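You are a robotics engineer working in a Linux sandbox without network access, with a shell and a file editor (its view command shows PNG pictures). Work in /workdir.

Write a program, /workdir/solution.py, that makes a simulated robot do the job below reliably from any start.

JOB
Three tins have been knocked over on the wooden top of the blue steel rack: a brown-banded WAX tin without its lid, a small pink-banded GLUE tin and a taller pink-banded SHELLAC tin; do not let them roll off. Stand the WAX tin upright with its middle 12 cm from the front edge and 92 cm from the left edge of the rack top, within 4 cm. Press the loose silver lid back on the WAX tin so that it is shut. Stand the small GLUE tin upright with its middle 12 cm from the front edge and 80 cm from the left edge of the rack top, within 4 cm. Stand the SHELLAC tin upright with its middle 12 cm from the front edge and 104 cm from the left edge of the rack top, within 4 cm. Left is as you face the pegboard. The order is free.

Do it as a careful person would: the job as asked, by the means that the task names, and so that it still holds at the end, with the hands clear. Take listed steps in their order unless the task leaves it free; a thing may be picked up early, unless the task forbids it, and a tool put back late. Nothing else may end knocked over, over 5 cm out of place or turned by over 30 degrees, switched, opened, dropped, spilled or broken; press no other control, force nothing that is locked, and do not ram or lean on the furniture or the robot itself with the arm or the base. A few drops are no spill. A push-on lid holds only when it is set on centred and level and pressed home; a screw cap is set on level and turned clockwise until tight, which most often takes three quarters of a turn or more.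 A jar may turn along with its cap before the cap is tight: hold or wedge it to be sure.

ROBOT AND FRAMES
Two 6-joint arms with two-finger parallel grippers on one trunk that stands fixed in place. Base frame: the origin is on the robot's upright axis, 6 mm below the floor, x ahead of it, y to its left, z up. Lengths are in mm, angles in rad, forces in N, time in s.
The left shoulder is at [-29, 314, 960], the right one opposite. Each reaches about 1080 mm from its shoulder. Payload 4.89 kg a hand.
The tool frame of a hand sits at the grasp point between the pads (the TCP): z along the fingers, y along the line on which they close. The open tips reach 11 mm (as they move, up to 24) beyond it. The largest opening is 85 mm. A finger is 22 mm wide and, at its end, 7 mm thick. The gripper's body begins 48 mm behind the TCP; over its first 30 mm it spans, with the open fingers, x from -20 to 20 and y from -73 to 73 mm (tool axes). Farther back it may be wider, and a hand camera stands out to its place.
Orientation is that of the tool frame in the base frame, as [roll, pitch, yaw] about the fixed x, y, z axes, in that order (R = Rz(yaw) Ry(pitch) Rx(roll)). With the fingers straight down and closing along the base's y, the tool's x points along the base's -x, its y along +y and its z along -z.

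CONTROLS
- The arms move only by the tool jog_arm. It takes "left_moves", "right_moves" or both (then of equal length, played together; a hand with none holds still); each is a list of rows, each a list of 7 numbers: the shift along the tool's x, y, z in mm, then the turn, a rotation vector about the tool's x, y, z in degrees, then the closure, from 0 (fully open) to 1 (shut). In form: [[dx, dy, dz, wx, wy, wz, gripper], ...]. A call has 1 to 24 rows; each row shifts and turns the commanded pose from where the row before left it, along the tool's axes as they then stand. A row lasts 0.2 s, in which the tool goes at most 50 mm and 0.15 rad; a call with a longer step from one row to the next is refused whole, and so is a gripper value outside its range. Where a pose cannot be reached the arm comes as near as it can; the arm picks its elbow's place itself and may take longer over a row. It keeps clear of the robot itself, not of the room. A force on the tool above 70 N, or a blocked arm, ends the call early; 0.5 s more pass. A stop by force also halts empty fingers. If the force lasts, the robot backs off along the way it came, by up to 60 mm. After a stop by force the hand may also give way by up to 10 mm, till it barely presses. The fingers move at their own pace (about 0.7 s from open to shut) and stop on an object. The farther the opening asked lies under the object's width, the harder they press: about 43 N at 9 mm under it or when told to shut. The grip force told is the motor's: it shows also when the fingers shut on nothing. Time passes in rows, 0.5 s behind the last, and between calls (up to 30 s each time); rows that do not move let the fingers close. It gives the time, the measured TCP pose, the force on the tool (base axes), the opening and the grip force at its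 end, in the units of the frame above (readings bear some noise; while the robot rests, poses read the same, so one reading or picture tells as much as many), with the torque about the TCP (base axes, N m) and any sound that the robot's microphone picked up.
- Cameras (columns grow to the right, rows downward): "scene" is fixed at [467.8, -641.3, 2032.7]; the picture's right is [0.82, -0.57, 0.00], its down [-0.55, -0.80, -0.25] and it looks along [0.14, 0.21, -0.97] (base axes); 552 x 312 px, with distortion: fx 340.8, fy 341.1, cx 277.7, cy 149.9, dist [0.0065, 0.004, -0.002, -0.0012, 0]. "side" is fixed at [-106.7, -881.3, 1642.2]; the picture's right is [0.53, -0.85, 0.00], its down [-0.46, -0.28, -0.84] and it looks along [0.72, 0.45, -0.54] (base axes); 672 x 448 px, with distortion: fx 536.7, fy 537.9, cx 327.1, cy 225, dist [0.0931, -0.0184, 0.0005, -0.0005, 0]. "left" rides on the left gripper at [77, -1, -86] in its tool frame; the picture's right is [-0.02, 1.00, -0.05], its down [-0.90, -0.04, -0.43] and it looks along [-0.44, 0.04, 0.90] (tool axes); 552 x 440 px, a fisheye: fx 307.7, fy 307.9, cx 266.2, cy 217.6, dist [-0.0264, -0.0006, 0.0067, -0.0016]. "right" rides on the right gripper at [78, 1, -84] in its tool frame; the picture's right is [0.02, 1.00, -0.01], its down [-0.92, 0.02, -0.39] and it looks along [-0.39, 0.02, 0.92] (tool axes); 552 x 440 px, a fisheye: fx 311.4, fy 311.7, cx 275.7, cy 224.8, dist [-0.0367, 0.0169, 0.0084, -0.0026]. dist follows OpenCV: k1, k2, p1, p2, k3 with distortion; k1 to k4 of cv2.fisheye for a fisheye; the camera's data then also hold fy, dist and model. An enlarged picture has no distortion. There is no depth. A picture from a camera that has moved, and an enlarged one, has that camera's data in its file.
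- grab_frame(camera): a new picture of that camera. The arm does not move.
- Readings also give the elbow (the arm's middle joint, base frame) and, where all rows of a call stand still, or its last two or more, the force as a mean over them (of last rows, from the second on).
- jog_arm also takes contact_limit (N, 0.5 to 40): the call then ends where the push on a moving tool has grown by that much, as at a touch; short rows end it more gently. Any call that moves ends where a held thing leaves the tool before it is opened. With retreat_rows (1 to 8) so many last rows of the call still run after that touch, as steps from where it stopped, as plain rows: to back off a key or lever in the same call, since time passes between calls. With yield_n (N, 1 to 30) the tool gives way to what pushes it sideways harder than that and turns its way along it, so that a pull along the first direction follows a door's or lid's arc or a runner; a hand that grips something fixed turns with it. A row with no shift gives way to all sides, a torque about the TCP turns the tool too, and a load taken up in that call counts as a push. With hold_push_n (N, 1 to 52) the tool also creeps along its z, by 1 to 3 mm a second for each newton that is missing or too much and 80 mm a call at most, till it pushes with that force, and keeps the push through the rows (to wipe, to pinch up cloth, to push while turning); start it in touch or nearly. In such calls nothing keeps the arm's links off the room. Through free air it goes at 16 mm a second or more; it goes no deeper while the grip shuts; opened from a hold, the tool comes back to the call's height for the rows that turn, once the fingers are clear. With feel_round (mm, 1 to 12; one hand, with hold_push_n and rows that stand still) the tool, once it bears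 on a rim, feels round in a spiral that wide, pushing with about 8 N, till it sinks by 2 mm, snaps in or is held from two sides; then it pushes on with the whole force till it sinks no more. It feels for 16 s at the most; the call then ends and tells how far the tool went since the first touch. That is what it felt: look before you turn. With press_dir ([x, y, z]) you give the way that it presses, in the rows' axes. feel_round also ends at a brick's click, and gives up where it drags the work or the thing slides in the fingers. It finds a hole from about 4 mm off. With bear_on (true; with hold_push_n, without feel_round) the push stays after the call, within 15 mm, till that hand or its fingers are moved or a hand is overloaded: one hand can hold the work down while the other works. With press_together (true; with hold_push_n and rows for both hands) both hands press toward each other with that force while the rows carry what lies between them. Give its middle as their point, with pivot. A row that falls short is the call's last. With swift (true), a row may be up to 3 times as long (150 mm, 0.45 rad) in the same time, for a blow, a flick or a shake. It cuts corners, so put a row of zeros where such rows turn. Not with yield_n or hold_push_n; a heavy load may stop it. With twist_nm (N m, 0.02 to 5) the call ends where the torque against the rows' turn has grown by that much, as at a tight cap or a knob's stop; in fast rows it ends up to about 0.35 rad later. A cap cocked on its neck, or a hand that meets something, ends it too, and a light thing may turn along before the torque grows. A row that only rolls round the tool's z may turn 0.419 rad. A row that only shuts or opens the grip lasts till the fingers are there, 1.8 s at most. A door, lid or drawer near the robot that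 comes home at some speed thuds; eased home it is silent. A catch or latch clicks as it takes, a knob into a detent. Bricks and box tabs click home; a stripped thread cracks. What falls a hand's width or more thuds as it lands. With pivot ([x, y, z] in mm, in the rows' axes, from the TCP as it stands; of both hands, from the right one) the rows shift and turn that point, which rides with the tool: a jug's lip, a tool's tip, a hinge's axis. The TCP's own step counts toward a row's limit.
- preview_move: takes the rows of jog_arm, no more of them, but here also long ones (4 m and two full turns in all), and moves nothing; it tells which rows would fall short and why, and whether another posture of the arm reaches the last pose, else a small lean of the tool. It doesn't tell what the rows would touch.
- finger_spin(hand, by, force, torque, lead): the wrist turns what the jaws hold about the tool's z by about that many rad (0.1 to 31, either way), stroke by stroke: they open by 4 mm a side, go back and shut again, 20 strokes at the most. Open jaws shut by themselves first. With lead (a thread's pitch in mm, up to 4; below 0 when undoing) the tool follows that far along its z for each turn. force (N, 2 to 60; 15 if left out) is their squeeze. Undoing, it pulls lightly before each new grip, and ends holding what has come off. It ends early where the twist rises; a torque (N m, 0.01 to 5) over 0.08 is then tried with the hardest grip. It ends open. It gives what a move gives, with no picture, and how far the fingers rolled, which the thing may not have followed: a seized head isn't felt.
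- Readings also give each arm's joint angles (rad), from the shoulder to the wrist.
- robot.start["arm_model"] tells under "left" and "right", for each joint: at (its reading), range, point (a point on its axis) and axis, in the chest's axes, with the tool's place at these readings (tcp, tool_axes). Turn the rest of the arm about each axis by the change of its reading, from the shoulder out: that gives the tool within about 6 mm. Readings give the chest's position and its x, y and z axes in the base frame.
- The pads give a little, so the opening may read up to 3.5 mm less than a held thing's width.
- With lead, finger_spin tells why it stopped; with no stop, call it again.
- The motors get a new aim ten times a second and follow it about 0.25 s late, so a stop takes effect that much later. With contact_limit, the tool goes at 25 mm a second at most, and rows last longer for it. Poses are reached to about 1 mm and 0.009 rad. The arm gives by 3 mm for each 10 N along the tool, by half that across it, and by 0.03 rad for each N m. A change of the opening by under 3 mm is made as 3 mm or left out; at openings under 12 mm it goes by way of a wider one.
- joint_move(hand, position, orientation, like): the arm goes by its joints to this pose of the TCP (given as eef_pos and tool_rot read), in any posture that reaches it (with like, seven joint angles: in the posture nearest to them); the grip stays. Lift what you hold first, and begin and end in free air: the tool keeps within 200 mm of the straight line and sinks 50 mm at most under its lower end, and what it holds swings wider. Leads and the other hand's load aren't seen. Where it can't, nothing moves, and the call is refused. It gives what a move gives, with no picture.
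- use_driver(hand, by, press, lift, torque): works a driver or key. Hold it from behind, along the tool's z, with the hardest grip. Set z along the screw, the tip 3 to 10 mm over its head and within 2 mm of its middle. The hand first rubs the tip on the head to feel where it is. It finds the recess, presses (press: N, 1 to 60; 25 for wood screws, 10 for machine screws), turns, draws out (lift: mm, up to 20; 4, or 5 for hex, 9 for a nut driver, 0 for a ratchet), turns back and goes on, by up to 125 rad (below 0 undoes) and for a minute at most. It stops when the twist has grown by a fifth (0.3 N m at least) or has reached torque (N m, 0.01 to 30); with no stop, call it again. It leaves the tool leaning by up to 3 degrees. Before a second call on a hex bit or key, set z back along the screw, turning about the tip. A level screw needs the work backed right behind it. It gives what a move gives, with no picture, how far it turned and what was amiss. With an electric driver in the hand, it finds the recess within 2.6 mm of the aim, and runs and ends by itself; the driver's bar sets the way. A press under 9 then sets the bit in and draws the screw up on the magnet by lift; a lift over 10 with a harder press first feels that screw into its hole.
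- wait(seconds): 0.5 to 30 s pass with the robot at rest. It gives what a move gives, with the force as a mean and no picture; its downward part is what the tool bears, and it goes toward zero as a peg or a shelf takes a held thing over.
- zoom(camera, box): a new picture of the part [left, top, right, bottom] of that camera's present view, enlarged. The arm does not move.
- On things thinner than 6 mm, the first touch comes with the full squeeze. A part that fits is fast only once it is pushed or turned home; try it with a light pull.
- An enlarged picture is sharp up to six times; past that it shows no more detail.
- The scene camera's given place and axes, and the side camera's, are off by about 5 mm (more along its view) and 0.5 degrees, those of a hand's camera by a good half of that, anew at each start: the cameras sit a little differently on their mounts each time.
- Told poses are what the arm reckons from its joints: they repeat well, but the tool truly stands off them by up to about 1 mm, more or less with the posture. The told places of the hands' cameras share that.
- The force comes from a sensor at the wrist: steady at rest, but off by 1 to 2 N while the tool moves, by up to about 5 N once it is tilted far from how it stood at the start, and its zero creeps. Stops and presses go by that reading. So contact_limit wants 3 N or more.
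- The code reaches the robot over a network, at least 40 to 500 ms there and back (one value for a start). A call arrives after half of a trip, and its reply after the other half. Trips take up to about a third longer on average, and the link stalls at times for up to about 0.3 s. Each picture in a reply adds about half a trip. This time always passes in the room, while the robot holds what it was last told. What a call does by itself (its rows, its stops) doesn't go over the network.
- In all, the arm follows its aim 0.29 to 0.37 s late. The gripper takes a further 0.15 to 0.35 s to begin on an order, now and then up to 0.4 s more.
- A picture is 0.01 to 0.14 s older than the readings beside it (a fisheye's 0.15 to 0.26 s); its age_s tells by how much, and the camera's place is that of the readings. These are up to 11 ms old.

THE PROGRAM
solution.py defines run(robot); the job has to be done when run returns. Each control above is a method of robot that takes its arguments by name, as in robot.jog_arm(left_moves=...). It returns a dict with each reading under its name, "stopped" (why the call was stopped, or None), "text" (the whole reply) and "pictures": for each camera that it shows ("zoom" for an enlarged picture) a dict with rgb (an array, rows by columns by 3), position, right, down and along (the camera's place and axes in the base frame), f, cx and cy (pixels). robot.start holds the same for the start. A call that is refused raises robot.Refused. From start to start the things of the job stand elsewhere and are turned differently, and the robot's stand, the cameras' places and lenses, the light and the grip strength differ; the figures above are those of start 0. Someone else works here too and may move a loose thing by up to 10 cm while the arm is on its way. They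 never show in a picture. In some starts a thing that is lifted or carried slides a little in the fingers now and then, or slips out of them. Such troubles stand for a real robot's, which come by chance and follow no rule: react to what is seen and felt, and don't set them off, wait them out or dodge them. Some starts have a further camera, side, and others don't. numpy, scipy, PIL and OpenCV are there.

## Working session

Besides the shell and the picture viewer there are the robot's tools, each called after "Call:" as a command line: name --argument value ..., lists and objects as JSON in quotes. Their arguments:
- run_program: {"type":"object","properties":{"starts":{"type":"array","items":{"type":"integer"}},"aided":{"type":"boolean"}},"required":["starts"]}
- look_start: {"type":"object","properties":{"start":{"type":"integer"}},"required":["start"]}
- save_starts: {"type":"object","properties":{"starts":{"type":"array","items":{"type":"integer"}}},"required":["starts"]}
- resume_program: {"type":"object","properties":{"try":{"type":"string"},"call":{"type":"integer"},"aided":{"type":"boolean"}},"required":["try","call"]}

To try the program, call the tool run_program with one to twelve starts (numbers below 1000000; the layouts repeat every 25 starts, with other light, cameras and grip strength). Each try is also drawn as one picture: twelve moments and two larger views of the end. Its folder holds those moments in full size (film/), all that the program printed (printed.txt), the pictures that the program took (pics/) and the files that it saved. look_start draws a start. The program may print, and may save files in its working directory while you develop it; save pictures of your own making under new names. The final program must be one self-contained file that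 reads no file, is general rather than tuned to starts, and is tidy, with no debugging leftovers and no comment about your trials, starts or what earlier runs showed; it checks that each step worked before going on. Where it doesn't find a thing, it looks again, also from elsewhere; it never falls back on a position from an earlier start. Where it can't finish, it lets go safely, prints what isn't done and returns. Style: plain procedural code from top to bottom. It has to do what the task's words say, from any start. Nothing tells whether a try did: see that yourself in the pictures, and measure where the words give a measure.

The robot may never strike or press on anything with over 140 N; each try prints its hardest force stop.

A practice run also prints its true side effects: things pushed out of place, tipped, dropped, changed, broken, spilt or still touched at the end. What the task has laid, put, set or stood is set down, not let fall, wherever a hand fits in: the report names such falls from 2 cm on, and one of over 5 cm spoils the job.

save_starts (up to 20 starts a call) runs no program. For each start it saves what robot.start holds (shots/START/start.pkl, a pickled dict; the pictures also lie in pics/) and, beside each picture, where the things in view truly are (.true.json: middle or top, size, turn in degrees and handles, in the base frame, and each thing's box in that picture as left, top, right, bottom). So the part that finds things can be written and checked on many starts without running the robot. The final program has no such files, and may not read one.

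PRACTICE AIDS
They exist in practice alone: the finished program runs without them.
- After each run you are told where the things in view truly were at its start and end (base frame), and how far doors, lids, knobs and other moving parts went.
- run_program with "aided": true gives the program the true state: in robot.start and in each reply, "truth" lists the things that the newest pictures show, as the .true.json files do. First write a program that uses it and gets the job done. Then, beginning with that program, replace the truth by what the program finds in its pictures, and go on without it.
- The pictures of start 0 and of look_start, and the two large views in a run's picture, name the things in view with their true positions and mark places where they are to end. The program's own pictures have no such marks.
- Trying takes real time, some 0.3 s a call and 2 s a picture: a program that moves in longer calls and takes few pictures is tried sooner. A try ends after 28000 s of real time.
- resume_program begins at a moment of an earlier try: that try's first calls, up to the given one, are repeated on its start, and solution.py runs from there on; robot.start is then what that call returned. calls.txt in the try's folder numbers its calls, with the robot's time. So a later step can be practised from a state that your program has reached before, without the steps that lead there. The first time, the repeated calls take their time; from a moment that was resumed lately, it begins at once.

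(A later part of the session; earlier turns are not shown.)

```bash
cd /workdir && cat src/50_cam.py src/60_fit.py
```

```text
# ---------------------------------------------------------------- cameras

def camera_pose(picture):
    """Where a picture was taken from, in the base frame."""
    return make_pose(frame(picture["along"], picture["right"]), picture["position"])


def project(view, points):
    """Pixel columns and rows of points."""
    x, y, z = np.moveaxis((points - view["pose"][:3, 3]) @ view["pose"][:3, :3], -1, 0)
    aside, k = np.hypot(x, y) + 1e-9, view.get("dist", np.zeros(5))
    if view.get("model") == "fisheye":
        angle = np.minimum(np.arctan2(aside, z), 1.4)
        scale = angle * np.polyval([k[3], k[2], k[1], k[0], 1], angle ** 2) / aside
    else:
        slope = np.minimum(aside / np.maximum(z, 1e-3), 1.6)
        scale = slope * np.polyval([k[4], k[1], k[0], 1], slope ** 2) / aside
    return np.stack([view["f"] * scale * x + view["cx"],
                     view.get("fy", view["f"]) * scale * y + view["cy"]], -1)


def sample(image, pixels):
    """Values of an image at any array of pixels; zero outside it."""
    flat = pixels.reshape(-1, 2).astype(np.float32)
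    rows = np.resize(flat, (len(flat) // 512 + 1, 512, 2))
    values = cv2.remap(image, rows, None, cv2.INTER_LINEAR).reshape(-1, *image.shape[2:])
    return values[:len(flat)].reshape(pixels.shape[:-1] + image.shape[2:])


def tones(rgb, blur):
    """Lightness, red over green and green over blue, as logs."""
    red, green, blue = cv2.split(np.log(cv2.GaussianBlur(np.float32(rgb), (0, 0), blur) + 10))
    light = (red + green + blue) / 3
    return cv2.merge([light, red - green + 0.07 * light, green - blue + 0.14 * light])


def find_mount(job, hand, picture):
    """The camera's pose on the open hand, corrected by where it sees the pads' light flanks."""
    told = inverse(job["rack"] @ tool_now(job, hand)) @ camera_pose(picture)
    view, light = dict(picture, pose=told), tones(picture["rgb"], 1.5)[..., 0].copy()
    middle = opening_now(job, hand) / 2 + 4.1
    pairs = [((middle + 1.6 * side, z), (middle + 3.8 * side, z))
             for side in (-1, 1) for z in np.linspace(-22, -6, 5)]
    pairs += [((middle + y, -25.2), (middle + y, -28.0)) for y in (-1.5, -0.5, 0.5, 1.5)]
    pairs += [((middle, z), (middle - 4.5, z)) for z in (0, 4)]
    points = np.array([[(12, side * y, z - 0.4) for y, z in pair] for pair in pairs for side in (-1, 1)])

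    def contrast(offsets):
        seen = sample(light, project(view, points - offsets[:, None, None]))
        return np.clip(seen[..., 0] - seen[..., 1], -0.8, 0.8).mean(-1) - seen[..., 0].std(-1)

    offsets = grid(*[np.arange(-7.0, 7.5)] * 3)
    start = offsets[(contrast(offsets) - 0.001 * dot(offsets, offsets)).argmax()]
    offset, score = climb(contrast, start, [0.7] * 3)
    return shift(offset) @ told if score > 0.12 else told


def hand_mask(job, hand, view):
    """1 where a hand camera looks past its own hand."""
    free = np.ones(view["rgb"].shape[:2], np.float32)
    balls = hand_balls(opening_now(job, hand))
    balls = balls[balls[:, 2] > -90]
    directions = unit(grid(*[(-1, -0.3, 0.3, 1)] * 3))
    for centre, radius in zip(balls[:, :3], balls[:, 3]):
        pixels = project(dict(view, pose=job["mount"][hand]), centre + (radius + 2.5) * directions)
        cv2.fillConvexPoly(free, cv2.convexHull(np.int32(pixels)), 0)
    lit = np.float32(cv2.blur(view["rgb"].max(-1), (9, 9)) > 6)
    return free * cv2.erode(lit, np.ones((15, 15)), borderType=cv2.BORDER_CONSTANT, borderValue=0)


def make_view(job, picture, hand=None):
    """A picture with its tones and its pose in the rack frame."""
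    view = dict(picture, tone=tones(picture["rgb"], 0.9))
    if hand:
        view.update(pose=tool_now(job, hand) @ job["mount"][hand], free=hand_mask(job, hand, view))
    else:
        view.update(pose=inverse(job["rack"]) @ camera_pose(picture),
                    free=np.ones(picture["rgb"].shape[:2], np.float32))
    return view


def take_view(job, hand):
    return make_view(job, job["robot"].grab_frame(camera=hand)["pictures"][hand], hand)


def in_sight(view, points, solids):
    """Which points show in a view, hidden neither by the hand nor by one of the solids."""
    seen = sample(view["free"], project(view, points)) > 0.99
    way = view["pose"][:3, 3] - points
    steps = np.minimum(np.arange(8, 330, 8), np.linalg.norm(way, axis=-1, keepdims=True))
    rays = points[:, None] + steps[..., None] * unit(way)[:, None]
    for solid in solids:
        seen &= distance_to(solid, rays).min(-1) > 1
    return seen


def label_materials(view, solids):
    """Add to a view how likely each pixel shows each material."""
    top = grid(np.arange(20, RACK_LENGTH, 15), np.arange(15, 290, 15), [2])
    top = top[sample(view["free"], project(view, top)) > 0.99]
    top = top[np.argsort(np.linalg.norm(top - view["pose"][:3, 3], axis=-1))[:1400]]
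    bare = in_sight(view, top, solids) & (sample(view["rgb"], project(view, top)).max(-1) < 235)
    samples = sample(view["tone"], project(view, top[bare]))
    if len(samples) < 30:
        samples = view["tone"][view["free"] > 0]
    dim, bright = np.percentile(samples[:, 0], [10, 75])
    wood = np.median(samples[(samples[:, 0] >= dim) & (samples[:, 0] <= bright)], 0)
    tone = np.clip(view["tone"] - wood, [-1.2, -0.3, -0.5], [0.7, 0.45, 0.85]).astype(np.float32)
    chance = {name: np.exp(-0.5 * (((tone - np.float32(mean)) / np.float32(spread)) ** 2).sum(-1))
              for name, (mean, spread) in MATERIALS.items()}
    total = sum(chance.values()) + 0.003
    view["is"] = {name: view["free"] * value / total for name, value in chance.items()}


def viewing_pose(job, hand, eye, target):
    """A clear tool pose whose camera sees the target from near the eye point, and its cost."""
    offsets = grid((0, -60, -120, -200, -300, 60, 130), (0, -50, -110, -180), (0, -60, 60))
    eyes = np.array(eye, float) + offsets
    rolls = np.radians([0, -20, 20, -45, 45, -70, 70])
    past_fingers = turn(X, -0.2)
    cameras = make_pose(frame(target - eyes, -X)[:, None] @ turn(Z, rolls) @ past_fingers, eyes[:, None])
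    poses = cameras @ inverse(job["mount"][hand])
    gaps, joints = clearance(job, hand, poses, FULL_OPENING, surroundings(job))
    cost = np.linalg.norm(offsets, axis=-1)[:, None] + 70 * np.abs(rolls)
    cost += 200 * np.maximum(0, 0.6 - joints[..., 2]) + 200 * np.maximum(0, 0.6 - np.sin(joints[..., 4]))
    cost[gaps < 40] = np.inf
    best = np.unravel_index(cost.argmin(), cost.shape)
    return poses[best], cost[best]


# ---------------------------------------------------------------- fitting shapes to edges

def line_points(start, end, count):
    """Edge points along a line, in rows of place, direction and the step in tone (not known here)."""
    points = np.linspace(start, end, count + 2)[1:-1]
    return np.hstack([points, np.tile(unit(np.subtract(end, start)), (count, 1)), 0 * points])


def cylinder_outline(solid, eye):
    """The edges of a cylinder that show from an eye point, all in the cylinder's own frame."""
    radius, half = solid["half"]
    facing = np.arctan2(eye[1], eye[0])
    limit = np.arccos(min(1.0, radius / np.hypot(eye[0], eye[1])))
    parts = []
    for side in (-1, 1) if limit > 0.5 else ():
        out = radius * arm_plane(facing + side * limit)[0]
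        parts.append(line_points(out - half * Z, out + half * Z, int(half / 3)))
    angles = np.linspace(-np.pi, np.pi, 48, endpoint=False)
    out, along = arm_plane(facing + angles)
    for z, ring_radius, step in solid["rings"]:
        whole = abs(z) == half and eye[2] / z > 1
        ring = np.hstack([ring_radius * out + z * Z, along, np.tile(step, (len(out), 1))])
        parts.append(ring if whole else ring[np.abs(angles) < limit - 0.2])
    return np.vstack(parts)


def box_outline(solid, eye):
    half, parts = solid["half"], []
    for a, b in itertools.combinations(grid(*[(-1, 1)] * 3), 2):
        if (a != b).sum() == 1 and ((a == b) & (a * eye > half)).any():
            parts.append(line_points(a * half, b * half, int(half[a != b][0] / 5)))
    return np.vstack(parts)


def rack_outline(solid, eye):
    """The edges of the wooden top near the eye; the wood lies a little inside the steel frame."""
    corners = [(4, 3, 0), (RACK_LENGTH - 4, 3, 0), (RACK_LENGTH - 4, RACK_DEPTH - 5, 0), (4, RACK_DEPTH - 5, 0)]
    edges = np.vstack([line_points(corners[i - 1], corners[i], n) for i, n in enumerate((36, 120, 14, 60))])
    return edges[np.abs(edges[:, 0] - eye[0]) < 520]


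def find_edges(view, points, directions, steps, reach):
    """For model edge points: the nearest clear edge in the picture, its normal and its weight."""
    pixels = project(view, points)
    along = unit(project(view, points + directions) - pixels)
    across = along[:, ::-1] * [-1, 1]
    scale = view["f"] / np.linalg.norm(points.mean(0) - view["pose"][:3, 3])
    reach = max(2.5, reach * scale)
    offsets = np.arange(-int(2 * reach) - 3, int(2 * reach) + 4) / 2
    spots = pixels[:, None] + offsets[:, None] * across[:, None]
    profile = np.mean([sample(view["tone"], spots + k * along[:, None]) for k in (-2, 0, 2)], 0)
    change, expected = (profile[:, 4:] - profile[:, :-4]) * [1, 2, 2], unit(steps[:, None] * [1, 2, 2])
    strength = np.where(expected.any(-1), np.maximum(dot(change, expected), 0), np.linalg.norm(change, axis=-1))
    before, here, after = strength[:, :-2], strength[:, 1:-1], strength[:, 2:]
    offsets = offsets[3:-3]
    peaks = (here >= before) & (here > after)
    rating = peaks * np.minimum(here, 0.25) * np.exp(-0.7 * (offsets / reach) ** 2)
    pick = np.arange(len(points)), rating.argmax(1)
    nudge = (after - before)[pick] / (4 * np.maximum((2 * here - before - after)[pick], 1e-6))
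    found = pixels + (offsets[pick[1]] + np.clip(nudge, -0.25, 0.25))[:, None] * across
    weight = peaks[pick] * np.clip((here[pick] - 0.025) / 0.05, 0, 1) * sample(view["free"], found)
    return found, across, weight


def fit_edges(views, solid, outline, slack, others, reaches=(9, 6, 4, 3)):
    """Shift, turn and scale a solid until its edges lie on those in the views.

    slack tells how far it may go: three shifts (mm), three turns (rad) and a share of each size.
    The result's "match" is the share of its visible outline that lies on an edge.
    """
    slack, first, change = np.array(slack, float), solid, np.zeros(len(slack))
    sizes = [0, 0, 1] if len(solid["half"]) == 2 else [0, 1, 2]

    def shaped(values):
        values = values * slack
        rotation = turn(values[3:6], 1.0) @ first["pose"][:3, :3]
        half = first["half"] * (1 + values[6:])
        rise = (half[-1] - first["half"][-1]) * abs(rotation[2, 2])
        return dict(first, half=half, pose=make_pose(rotation, first["pose"][:3, 3] + values[:3] + rise * Z))

    def misses(values, matches):
        now = shaped(values)
        return np.concatenate([
            dot(project(view, transform(now["pose"], local * now["half"][sizes])) - found, across) / blur
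            for view, local, blur, found, across, _ in matches])

    for reach in reaches:
        matches = []
        for view in views:
            eye = transform(inverse(solid["pose"]), view["pose"][None, :3, 3])[0]
            edge = outline(solid, eye)
            edge = edge[in_sight(view, transform(solid["pose"], edge[:, :3]), others)]
            if len(edge) > 8:
                points = transform(solid["pose"], edge[:, :3])
                blur = 1 + 0.3 * view["f"] / np.linalg.norm(points.mean(0) - view["pose"][:3, 3])
                edges = find_edges(view, points, edge[:, 3:6] @ solid["pose"][:3, :3].T, edge[:, 6:], reach)
                matches.append((view, edge[:, :3] / solid["half"][sizes], blur, *edges))
        if not matches:
            return dict(first, match=0.0)
        weight = np.concatenate([match[-1] for match in matches])
        change = least_squares(lambda v: np.concatenate([weight * misses(v, matches), np.repeat(v / 2, 24)]),
                               change, loss="cauchy", f_scale=max(1.0, reach / 4), max_nfev=12).x
        solid = shaped(change)
    return dict(solid, match=np.mean(weight * (np.abs(misses(change, matches)) < 1.5)))


# ---------------------------------------------------------------- finding the rack

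def front_edge_evidence(views, spots, inward):
    """How much each spot looks like the top's front edge: warm wood behind it, none before it."""
    votes, seen = 0, 0
    for view in views:
        probes = [spots + depth * inward for depth in (14, 50, 110)] + [spots - 10 * inward - 10 * Z]
        pixels = project(view, np.array(probes))
        warmth = sample(view["tone"][..., 1] + view["tone"][..., 2], pixels)
        free = sample(view["free"], pixels).min(0)
        step = warmth[:3].min(0) - warmth[3] - 0.5 * np.abs(warmth[0] - warmth[1])
        votes, seen = votes + free * (np.clip(step, 0, 0.3) - 0.1), seen + free
    return votes / np.sqrt(np.maximum(seen, 1))


def find_front_edge(views):
    """A rack frame somewhere on the front edge, from views in the base frame, or None."""
    def evidence(lines, stations):
        inward, leftward = arm_plane(lines[:, 0, None])
        spots = lines[:, 1, None, None] * inward - stations[:, None] * leftward + RACK_HEIGHT_ABOUT * Z
        return front_edge_evidence(views, spots, inward)

    def score(lines):
        return evidence(lines, np.arange(-900.0, 1500.0, 50.0)).clip(-0.03).sum(-1)

    lines = grid(np.radians(np.arange(-80, 80, 1.5)), np.arange(300, 900, 10))
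    line, strength = climb(score, lines[score(lines).argmax()], [0.01, 5])
    if strength < 1.5:
        return None
    inward, leftward = arm_plane(line[0])
    return make_pose(frame(Z, -leftward), line[1] * inward + RACK_HEIGHT_ABOUT * Z)


def find_left_end(views, places):
    """The place along the front edge where the blue beam, the posts and the top's end put it."""
    beam = grid(np.arange(10, RACK_LENGTH, 20), [0], [-36])
    posts = grid([20, RACK_LENGTH / 2, RACK_LENGTH - 20], [0], np.arange(-100, -300, -25))
    ends = grid([3, RACK_LENGTH - 3], np.arange(20, 230, 20), [0])
    offsets = places[:, None, None] * X
    votes, seen, end_score = 0, 0, 0
    for view in views:
        steel = np.vstack([beam, posts]) + offsets
        beside = np.vstack([np.tile([0, 14, 65], (len(beam), 1)), np.tile(55 * X, (len(posts), 1))])
        pixels = project(view, np.array([steel, steel - beside, steel + beside]))
        warmth = sample(view["tone"][..., 1] + view["tone"][..., 2], pixels)
        free = sample(view["free"], pixels).min(0) * (view["pose"][1, 3] < -60)
        votes = votes + free * (np.clip(warmth[1:].min(0) - warmth[0], 0, 0.3) - 0.1)
        seen = seen + free
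        pixels = project(view, np.array([ends + offsets - 7 * X, ends + offsets + 7 * X]))
        step = np.linalg.norm(np.diff(sample(view["tone"], pixels), axis=0)[0], axis=-1)
        end_score += 3 * np.median(np.minimum(step, 0.3) * sample(view["free"], pixels).min(0), -1)
    score = (votes / np.sqrt(np.maximum(seen, 1))).sum(-1) + end_score
    score += 0.3 * front_edge_evidence(views, beam * X + offsets, Y).sum(-1)
    global DBG; DBG=score
    return places[ndimage.gaussian_filter1d(score, 1.5).argmax()]


def move_rack(job, views, change):
    """Correct the rack frame and carry the views and things over into it."""
    job["rack"] = job["rack"] @ change
    for item in views + list(job["things"].values()):
        item["pose"] = inverse(change) @ item["pose"]


def refine_rack(job, views):
    """Fit the rack frame to the top's edges; tell how well they matched."""
    move_rack(job, views, shift(find_left_end(views, np.arange(-400.0, 400.0, 4.0)) * X))
    shelf = box(np.eye(4), [-200, SHELF_FRONT, SHELF_UNDERSIDE], [RACK_LENGTH + 200, 900, 1500])
    top = {"pose": np.eye(4), "half": np.ones(3)}
    top = fit_edges(views, top, rack_outline, [20, 20, 15, 0, 0, 0.03, 0, 0, 0], [shelf], (20, 14, 10, 6, 4))
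    move_rack(job, views, top["pose"])
    return top["match"]
```

```bash
cd /workdir && cat src/70_find.py; cat rv.py; cat build.py
```

```text
# ---------------------------------------------------------------- finding the things

def side_patch(radius, low, high, rings):
    """Points on a band round a cylinder, in rows of place, normal and area."""
    angles, levels = grid(np.linspace(0, 2 * np.pi, 12, endpoint=False), (np.arange(rings) + 0.5) / rings).T
    out = arm_plane(angles + levels)[0]
    area = np.full(len(out), 2 * np.pi * radius * (high - low) / len(out))
    return np.column_stack([radius * out + np.outer(low + levels * (high - low), Z), out, area])


def end_patch(radius, z):
    index = np.arange(14)
    places = radius * np.sqrt((index + 0.5) / 14)[:, None] * arm_plane(2.4 * index)[0] + z * Z
    return np.column_stack([places, np.tile(np.sign(z) * Z, (14, 1)), np.full(14, np.pi * radius ** 2 / 14)])


def halo_patch(radius, half):
    """Points beside a cylinder, with normals that make them count where they show next to it."""
    shell = side_patch(radius + 20, -half, half, 2)
    along = np.cross(Z, shell[:, 3:6])
    areas = (0.16 * radius * half, 0.16 * radius * half, 0.08 * radius ** 2, 0.08 * radius ** 2)
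    return np.vstack([np.column_stack([shell[:, :3], normal + 0 * along, np.full(len(shell), area)])
                      for normal, area in zip((along, -along, Z, -Z), areas)])


def appearance(name, lidded=False):
    """A tin or the lid: its solid, and its surface as patches with the materials that they show."""
    def step(upper, lower):
        return np.subtract(MATERIALS[lower][0], MATERIALS[upper][0])

    if name == "lid":
        half = LID_HEIGHT / 2
        metal = np.vstack([end_patch(LID_RADIUS, half), side_patch(LID_RADIUS, -half, half, 1)])
        return cylinder(np.eye(4), LID_RADIUS, LID_HEIGHT), [(metal, "metal"), (halo_patch(LID_RADIUS, half), "around")]
    radius, body, lid, band = TINS[name]
    is_open = name == "wax" and not lidded
    half = (body if is_open else body + lid) / 2
    band_foot, band_top, label_top = body * np.array([0.105, 0.41, 0.92]) - half
    solid = dict(cylinder(np.eye(4), radius, 2 * half), lid_from=np.inf if is_open else body - half)
    if is_open:
        solid["rings"][1] = (half, radius - 2.9, step("brown", "metal"))
    solid["rings"] += [(band_foot, radius, step(band, "metal")), (band_top, radius, step("paper", band)),
                       (label_top, radius, step("metal", "paper"))]
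    return solid, [(side_patch(radius, band_foot, band_top, 3), band),
                   (side_patch(radius, band_top, label_top, 3), "paper"),
                   (np.vstack([side_patch(radius, label_top, half, 1), end_patch(radius, -half)]), "metal"),
                   (end_patch(radius, half), "brown" if is_open else "metal"),
                   (halo_patch(radius, half), "around")]


def unexplained(view, solids):
    """1 where none of the solids shows; and the same, but only against the rack top."""
    weight = view["free"].copy()
    for solid in solids:
        weight *= 1 - silhouette(view, solid)
    return weight, weight * silhouette(view, box(np.eye(4), [0, 6, -1], [RACK_LENGTH, RACK_DEPTH - 15, 0]))


def evidence_maps(view, explained):
    """For each material, how much each pixel speaks for it; nothing where a found thing shows."""
    shows, (weight, on_top) = view["is"], unexplained(view, explained)
    against = 0.6 * shows["wood"] + 0.4 * shows["carton"] + 0.4
    for_it = {"metal": shows["metal"] + 0.8 * shows["paper"], "pink": shows["pink"] + 0.15 * shows["paper"],
              "paper": shows["paper"] + 0.8 * shows["metal"] + 0.4 * shows["blue"],
              "brown": shows["brown"] + 0.6 * shows["carton"], "yellow": shows["yellow"]}
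    maps = {name: weight * (1.4 * value - against) for name, value in for_it.items()}
    return dict(maps, around=on_top * -(shows["metal"] + shows["paper"]))


def carton_maps(view, explained):
    """How much each pixel looks like card, and how warm its colour is, with labels painted over."""
    def painted_over(image, outside):
        image = np.where(on_top > 0.5, cv2.blur(image, (3, 3)), np.float32(outside))
        return cv2.morphologyEx(image, cv2.MORPH_CLOSE, cv2.getStructuringElement(cv2.MORPH_ELLIPSE, (33, 33)))

    weight, on_top = unexplained(view, explained)
    on_top *= 1 - cv2.dilate(view["is"]["yellow"], np.ones((7, 7)))
    card = painted_over(view["is"]["carton"], 0)
    warmth = painted_over(view["tone"][..., 1] + view["tone"][..., 2], -1)
    label = view["is"]["paper"] + view["is"]["metal"]
    return {"top": on_top * (1.5 * card - 0.4) - 0.1 * weight, "warmth": cv2.merge([warmth, on_top]),
            "side": on_top * (1.5 * np.maximum(card, label) - 0.4) - 0.1 * weight}


def silhouette(view, solid):
    """1 where a solid shows in a view."""
    half = solid["half"]
    if len(half) == 2:
        angles, levels = grid(np.linspace(0, 2 * np.pi, 24), (-1, 1)).T
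        pieces = [half[0] * arm_plane(angles)[0] + np.outer(levels * half[1], Z)]
    else:
        cuts = np.linspace(-1, 1, int(half[0] / 30) + 2)
        pieces = [grid(pair, (-1, 0, 1), (-1, 1)) * half for pair in zip(cuts, cuts[1:])]
    mask = np.zeros_like(view["free"])
    for piece in pieces:
        cv2.fillConvexPoly(mask, cv2.convexHull(np.int32(project(view, transform(solid["pose"], piece)))), 1)
    return mask


def surface_evidence(views, maps, patches, poses):
    """How much of a surface's area in sight (mm2) agrees with the views, and that whole area.

    The poses may also stretch the surface. Both results are means over the views, nearer ones first.
    """
    stretch = np.linalg.norm(poses[:, :3, :3], axis=1)
    agreeing, whole, weights = 0, 0, 1e-3
    for view, evidence in zip(views, maps):
        to_eye = view["pose"][:3, 3] - poses[:, :3, 3]
        weight = sample(view["free"], project(view, poses[:, :3, 3])) * np.minimum(1, 2.5e5 / dot(to_eye, to_eye))
        if not weight.any():
            continue
        local_eye = (unit(to_eye)[:, None] @ poses[:, :3, :3])[:, 0] / stretch ** 2 * stretch.prod(-1)[:, None]
        for patch, material in patches:
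            area = np.maximum(local_eye @ patch[:, 3:6].T, 0) * patch[:, 6] * weight[:, None]
            agreeing = agreeing + dot(area, sample(evidence[material], project(view, transform(poses, patch[:, :3]))))
            whole = whole + area.sum(-1) * (material != "around")
        weights = weights + weight
    return agreeing / (weights + 0.3) + np.zeros(len(poses)), whole / (weights + 0.3) + np.ones(len(poses))


def carton_score(views, maps, values, depth):
    """How well boxes (x, y, heading, half sizes) show as card that is warmer than the wood beside it."""
    halves = np.clip(values[:, 3:], *CARTON_HALVES)
    poses = make_pose(turn(Z, values[:, 2]), np.column_stack([values[:, :2], halves[:, 2]]))
    points = grid(*[(-1, -0.75, -0.25, 0.25, 0.75, 1)] * 3)
    outward = np.trunc(points)
    on_face, on_edge = (np.abs(outward).sum(-1) == count for count in (1, 2))
    faces = np.column_stack([points, outward, np.full(len(points), 0.25)])[on_face]
    stretched = poses * np.column_stack([halves, np.ones(len(halves))])[:, None]
    patches = [(faces[faces[:, 5] > 0], "top"), (faces[faces[:, 5] == 0], "side")]
    area = surface_evidence(views, maps, patches, stretched)[0]
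    probes = np.array([transform(poses, points[on_edge] * halves[:, None] + step * outward[on_edge])
                       for step in (-depth, depth)])
    steps, seen = 0, 20
    for view, evidence in zip(views, maps):
        eye = transform(inverse(poses), view["pose"][None, :3, 3])
        outline = (eye * outward[on_edge] > halves[:, None]).sum(-1) == 1
        inside, outside = sample(evidence["warmth"], project(view, probes))
        weight = outline * inside[..., 1] * outside[..., 1] * np.minimum(1, 2.5e5 / dot(eye, eye))
        steps = steps + dot(weight, np.clip((inside - outside)[..., 0] / 0.15, -1, 1))
        seen = seen + weight.sum(-1)
    return steps / seen + area / 50000


def find_carton(views, explained):
    maps = [carton_maps(view, explained) for view in views]

    def refined(values, depth):
        return climb(lambda tries: carton_score(views, maps, tries, depth), values,
                     depth * np.array([1, 1, 0.012, 0.5, 0.5, 0.25]), rounds=6)

    usual = np.mean(CARTON_HALVES, 0)[:, None]
    seeds = []
    for heading in np.radians(np.arange(-90, 90, 20)):
        tries = grid(np.arange(100, RACK_LENGTH - 80, 30), np.arange(60, 280, 30), [heading], *usual)
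        scores = carton_score(views, maps, tries, 24)
        seeds.append((scores.max(), tries[scores.argmax()]))
    seeds = [refined(seed, 12) for _, seed in sorted(seeds, key=lambda seed: -seed[0])[:3]]
    best, score = refined(max(seeds, key=lambda seed: seed[1])[0], 5)
    half = np.clip(best[3:], *CARTON_HALVES)
    return dict(box(make_pose(turn(Z, best[2]), [*best[:2], half[2]]), -half, half, 2), score=score) if score > 0.25 else None


def find_candles(views, explained):
    patches = [(np.vstack([side_patch(1, -1, 1, 6), end_patch(1, 1)]), "yellow")]

    def poses(values):
        halves = np.clip(values[:, [2, 2, 3]], [35, 35, 38], [46, 46, 75])
        return make_pose(np.eye(3) * halves[:, None], np.column_stack([values[:, :2], halves[:, 2]]))

    def score(values):
        """What a candle there would add, less twice what speaks against it."""
        return (surface_evidence(views, maps, patches, poses(values))[0]
                + 2 * surface_evidence(views, doubts, patches, poses(values))[0])

    candles = []
    tries = grid(np.arange(40, RACK_LENGTH, 20), np.arange(30, 330, 20), [40], (45, 65))
    while len(candles) < 5:
        maps = [evidence_maps(view, explained + candles) for view in views]
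        doubts = [{"yellow": np.minimum(evidence["yellow"], 0)} for evidence in maps]
        best, area = climb(score, tries[score(tries).argmax()], [12, 12, 2, 8])
        if area < 1000:
            break
        pose = poses(best[None])[0]
        candles.append(cylinder(shift(pose[:3, 3]), pose[0, 0], 2 * pose[2, 2], 3))
    return candles


def resting_poses(solid, values):
    """Poses of a cylinder from rows of x, y, heading, lean (0 upright) and the height it rests on."""
    x, y, heading, lean, floor = values.T
    radius, half = solid["half"]
    z = floor + radius * np.abs(np.sin(lean)) + half * np.abs(np.cos(lean))
    return make_pose(turn(Z, heading) @ turn(Y, lean), np.column_stack([x, y, z]))


def search_thing(views, maps, name, lidded, supports, others):
    """Likely places of a tin or the lid, standing or lying on the top or on one of the supports."""
    solid, patches = appearance(name, lidded)
    stances = [(0, 0)]
    if name != "lid":
        stances += [(0, np.pi)] + [(heading, np.pi / 2) for heading in np.arange(16) * np.pi / 8]
    floor = grid(np.arange(20, RACK_LENGTH, 12), np.arange(4, RACK_DEPTH - 30, 12), [0])
    spots = np.vstack([floor] + [floor[distance_to(support, floor + support["pose"][2, 3] * Z) < 30]
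                                 + (support["pose"][2, 3] + support["half"][-1]) * Z for support in supports])
    middles = spots + min(solid["half"]) * Z
    bare = sum(sample(view["is"]["wood"] + view["is"]["yellow"], project(view, middles)) for view in views)
    spots = spots[bare < 0.45 * sum(sample(view["free"], project(view, middles)) for view in views)]
    tries = np.array([(x, y, *stance, height) for x, y, height in spots for stance in stances]).reshape(-1, 5)

    def score(values):
        poses = resting_poses(solid, values)
        area = surface_evidence(views, maps, patches, poses)[0]
        for other in others:
            area -= 100 * np.maximum(0, min(solid["half"]) - 8 - distance_to(other, poses[:, :3, 3]))
        return area

    found, scores = [], score(tries) if len(tries) else np.zeros(1)
    while len(found) < 4 and scores.max() > 0:
        seed = tries[scores.argmax()]
        scores[(np.abs(tries - seed)[:, [0, 1, 3, 4]] < [50, 50, 1, 20]).all(-1)] = 0
        best, area = climb(score, seed, [7, 7, 0.2, 0, 4 * (seed[4] > 0)], 5, 80)
        pose = resting_poses(solid, best[None])
        found.append(dict(solid, pose=pose[0], area=area, share=area / surface_evidence(views, maps, patches, pose)[1][0]))
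    return found


def is_upright(solid):
    return solid["pose"][2, 2] > 0.95


def is_lying(solid):
    return abs(solid["pose"][2, 2]) < 0.5


def underside(solid):
    upward = abs(solid["pose"][2, 2])
    return solid["pose"][2, 3] - solid["half"] @ [np.sqrt(max(0.0, 1 - upward ** 2)), upward]


def refit(views, solid, others, height_slack=0.0):
    """Fit a resting tin or lid to the edges in the views."""
    slack = [25, 25, height_slack, 0, 0, 0.3 * is_lying(solid), 0, 0]
    return fit_edges(views, solid, cylinder_outline, slack, others)


def find_things(views, lidded):
    """Everything on the rack top, by name."""
    for view in views:
        label_materials(view, [])
    carton = find_carton(views, [])
    things, wanted = {}, list(TINS) + ([] if lidded else ["lid"])
    while wanted:
        maps = [evidence_maps(view, things.values()) for view in views]
        supports = [carton] if carton else []
        others = supports + list(things.values())
        names = [name for name in wanted if name != "lid"] or ["lid"]
        if names == ["lid"]:
            supports = [solid for solid in others if is_upright(solid)]
        options = [(name, solid) for name in names for solid in search_thing(views, maps, name, lidded, supports, others)]
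        options = [(name, refit(views, solid, others, 8)) for name, solid in
                   sorted(options, key=lambda option: -option[1]["area"])[:5] if solid["share"] > 0.12]
        options = [option for option in options if option[1]["match"] > GOOD_MATCH]
        if options:
            name, things[name] = max(options, key=lambda option: option[1]["area"] * option[1]["match"] ** 2)
            names = [name]
        wanted = [name for name in wanted if name not in names]
    for number, candle in enumerate(find_candles(views, list(things.values()))):
        things[f"candle {number}"] = candle
    carton = find_carton(views, list(things.values())) or carton
    if carton:
        slack = [8, 8, 0, 0, 0, 0.1, 0.05, 0.05, 0.08]
        things["carton"] = fit_edges(views, carton, box_outline, slack, list(things.values()), (9, 6, 4))
    for name, solid in things.items():
        others = [other for other in things.values() if other is not solid]
        if name.startswith("candle"):
            things[name] = fit_edges(views, solid, cylinder_outline, [12, 12, 0, 0, 0, 0, 0.08, 0.12], others)
        elif name != "carton":
            things[name] = refit(views, solid, others, 8)
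    return things
import pickle,glob,sys
from lib import *
np.set_printoptions(suppress=True,precision=1,linewidth=200)
def rec(run): return pickle.load(open(f'/workdir/runs/{run}/rec.pkl','rb'))
def fat(v): return dict(v,tone=tones(v['rgb'],.9),free=np.float32(v['free']))
def true_c(job,view,name):
    T={t['name']:t for t in view['truth'] if 'centre' in t}; k='wax tin lid' if name=='lid' else name+' tin'
    return (transform(inverse(job['rack']),np.array([T[k]['centre']],float))[0],T[k]['tilt']) if k in T else (None,None)
def body_c(name,s): return s['pose'][:3,3]-(0 if name=='lid' else (s['half'][1]-TINS[name][1]/2))*s['pose'][:3,2]
def draw(v,things,col=(0,255,0),im=None):
    im=v['rgb'][:,:,::-1].copy() if im is None else im
    for s in things:
        eye=transform(inverse(s['pose']),v['pose'][None,:3,3])[0]
        e=(cylinder_outline if len(s['half'])==2 else box_outline)(s,eye)
        for q in project(v,transform(s['pose'],e[:,:3])): cv2.circle(im,tuple(np.int32(q*8)),7,col,-1,cv2.LINE_AA,3)
    return im
def sheet(ims,n=3,f='/tmp/a.png',k=1):
    ims=[np.ascontiguousarray(i[::-1,::-1]) for i in ims]; ims+=[0*ims[0]]*(-len(ims)%n)
    cv2.imwrite(f,cv2.resize(np.vstack([np.hstack(ims[i:i+n]) for i in range(0,len(ims),n)]),None,fx=k,fy=k,interpolation=cv2.INTER_AREA))
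import sys,glob
parts=sorted(glob.glob('/workdir/src/[0-9]*.py'))
txt=''.join(open(p).read() for p in parts)
open('/workdir/lib.py','w').write(txt)
for extra in sys.argv[1:]: txt+='\n\n'+open(extra).read()
open('/workdir/solution.py','w').write(txt)
```

```bash
cd /workdir && head -60 runs/012_start102/log.txt | cut -c1-220
```

```text
[29s #15] SURVEY shel[1147  109   64]0.86 wax[750 190  32]L160.84 glue[656  79  43]0.86 lid[854  47   9]0.93 c c c cart[532 133  41]0.86 rack 0.82
[29s #15] MOVE shellac left cost 61 lean 60 z27 85.0 [1147  109   64] -> [1040  120   62]
[64s #20]   confirm shellac True 0.87 moved [-1.   3.  -0.5] err [ 1.7  1.  -0.7] tilt 0.0/0
[66s #22]   confirm shellac True 0.78 moved [-0.8 -0.1  1.3] err [0.9 0.8 0.6] tilt 0.0/0
[78s #26]   shut 65.2 37.1 [0.8, 0.6, -0.7]
[81s #28]   in hand shellac True 0.97 x1 [-0.8 -0.   0.8] 0.6° err [-0.6  0.5  1. ] tilt 0.8/0
[88s #30]   lowered 31.7 of 44.5 65.2
[95s #34]   confirm shellac True 0.89 moved [ 1.4  0.7 -0.9] err [0.7 1.5 0.5] tilt 0.0/0
[95s #34]   => True
[95s #34] MOVE wax left cost 362 lean 90 z-16 85.0 [750 190  32]L16 -> [950  75  33]L-60
[104s #37]   confirm wax True 0.87 moved [-1.4  3.1  2.4] err [ 0.6  0.8 -0. ] tilt 90.0/90
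[106s #39]   confirm wax True 0.82 moved [-0.4 -0.1  0.3] err [0.3 0.7 0.2] tilt 90.0/90
[118s #43]   shut 66.3 37.3 [-1.0, -0.9, 1.5]
[123s #45]   in hand wax True 0.88 x1 [ 1.   0.  -0.1] 0.6° err [ 0.4  0.2 -0.1] tilt 90.6/90
[131s #47]   lowered 32.2 of 42.8 66.3
[138s #51]   confirm wax True 0.83 moved [-0.2  0.7  0.8] err [0.  0.6 0.5] tilt 90.0/90
[138s #51]   => True
[138s #51] MOVE glue left cost 64 lean 60 z14 85.0 [656  79  43] -> [800 120  42]
[148s #54]   confirm glue True 1.00 moved [-1.2  2.3  2.3] err [-1.4  0.5  0.6] tilt 0.0/0
[151s #56]   confirm glue True 0.91 moved [-0.2 -0.3 -0.6] err [-1.5  0.2 -0.1] tilt 0.0/0
[162s #60]   shut 60.0 37.3 [0.4, 0.8, 1.5]
[165s #62]   in hand glue True 1.00 x1 [-0.3  0.  -0.4] 0.5° err [-0.6 -0.2 -0.2] tilt 0.4/0
[173s #64]   lowered 32.0 of 44.0 60.0
[179s #68]   confirm glue True 0.92 moved [-0.9  0.8 -0.8] err [-1.7  1.  -1. ] tilt 0.0/0
[179s #68]   => True
[179s #68] MOVE wax left cost 93 lean 60 z24 85.0 [949  74  35]L-60 -> [920 120  60]
[188s #71]   confirm wax True 0.91 moved [ 0.4 -1.1 -0.5] err [ 0.4 -0.5  0. ] tilt 90.0/90
[190s #73]   confirm wax True 0.91 moved [-0.2  0.6 -0.4] err [ 0.2  0.1 -0.4] tilt 90.0/90
[202s #77]   shut 66.3 37.2 [-0.3, 0.1, 1.2]
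[211s #80]   in hand wax True 0.92 x1 [0.1 0.2 0.4] 0.4° err [-0.5  0.7  1.3] tilt 0.3/0
[218s #82]   lowered 31.6 of 44.8 66.3
[225s #86]   confirm wax True 0.93 moved [-0.1  0.8 -0.7] err [-0.2 -0.   1. ] tilt 0.0/0
[225s #86]   => True
[225s #86] MOVE lid left cost 99 lean 15 z15 85.0 [854  47   9] -> [920 121 132]
[237s #90]   confirm lid True 1.00 moved [-1.   4.6  0.4] err [-0.5  1.1 -2.2] tilt 0.0/0
[240s #92]   confirm lid True 1.00 moved [-0.1 -0.3  0.5] err [-0.6  0.8 -1.7] tilt 0.0/0
[251s #96]   shut 68.0 38.0 [-1.0, -0.4, 3.1]
[255s #98]   in hand lid True 0.90 x1 [ 0.7 -0.   0.3] 7.8° err [-0.3  2.4 -1.7] tilt 7.9/1
[259s #100]   in hand lid True 0.89 x1 [-0.4 -0.2 -1.7] 2.8° err [-0.1  1.5 -3.2] tilt 2.7/8
[259s #101]   in hand lid True 0.86 x1 [-0.2  0.1 -0.5] 1.5° err [-0.2  1.3 -3.7] tilt 4.1/7
[259s #101]   confirm wax True 0.73 moved [-2.2  1.3  0. ] err [-2.4  1.3  1. ] tilt 0.0/0
[262s #103]   in hand lid True 0.95 x1 [-0.  -0.1 -0.2] 0.5° err [ 0.1  1.3 -3.3] tilt 0.6/12
[262s #103]   confirm wax False 0.00 moved [0. 0. 0.] err [-2.4  1.3  1. ] tilt 0.0/0
[262s #103]   FAILED centre_lid
[267s #105]   in hand lid True 0.92 x1 [-0.4  0.1 -0.6] 2.1° err [-0.3  1.2 -4.8] tilt 2.2/11
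[274s #107]   lowered 31.1 of 43.3 68.0
[281s #111]   confirm lid True 1.00 moved [ 0.9 -0.5 -2.1] err [-0.4  1.3 -1.1] tilt 0.0/0
[281s #111]   => False
[316s #125] SURVEY shel[1041  117   64]0.91 glue[801 116  43]0.85 wax[921 119  62]0.83 lid[856  44   7]0.92 c c c cart[532 134  40]0.54 rack 0.82
[316s #125] MOVE lid left cost 104 lean 15 z15 85.0 [856  44   7] -> [921 119 132]
[344s #129]   confirm lid True 0.90 moved [-2.1  1.2  0.8] err [-0.3  0.6 -3.3] tilt 0.0/0
[347s #131]   confirm lid True 1.00 moved [-0.2  0.7  1.3] err [-0.4  1.3 -2.1] tilt 0.0/0
[359s #135]   shut 68.0 38.0 [0.0, 0.9, 3.2]
[363s #137]   in hand lid True 0.90 x1 [ 0.7 -0.1 -0.9] 7.7° err [-0.   0.9 -1.3] tilt 8.0/1
[367s #139]   in hand lid True 0.85 x1 [ 0.1 -0.3 -0.3] 1.0° err [ 0.9  2.  -1.9] tilt 1.1/7
[367s #140]   in hand lid True 0.85 x1 [0.1 0.1 0.3] 0.4° err [ 0.8  2.1 -1.6] tilt 1.5/7
[367s #140]   confirm wax False 0.00 moved [0. 0. 0.] err [ 1.  -1.7  0.5] tilt 0.0/0
[367s #140]   FAILED centre_lid
[373s #142]   in hand lid True 0.96 x1 [-1.4  0.4  0.3] 5.7° err [ 0.3  0.6 -1.2] tilt 5.9/6
[376s #144]   in hand lid True 0.91 x1 [-0.1  0.1  0.1] 0.0° err [-0.2 -0.2 -1. ] tilt 0.5/0
```

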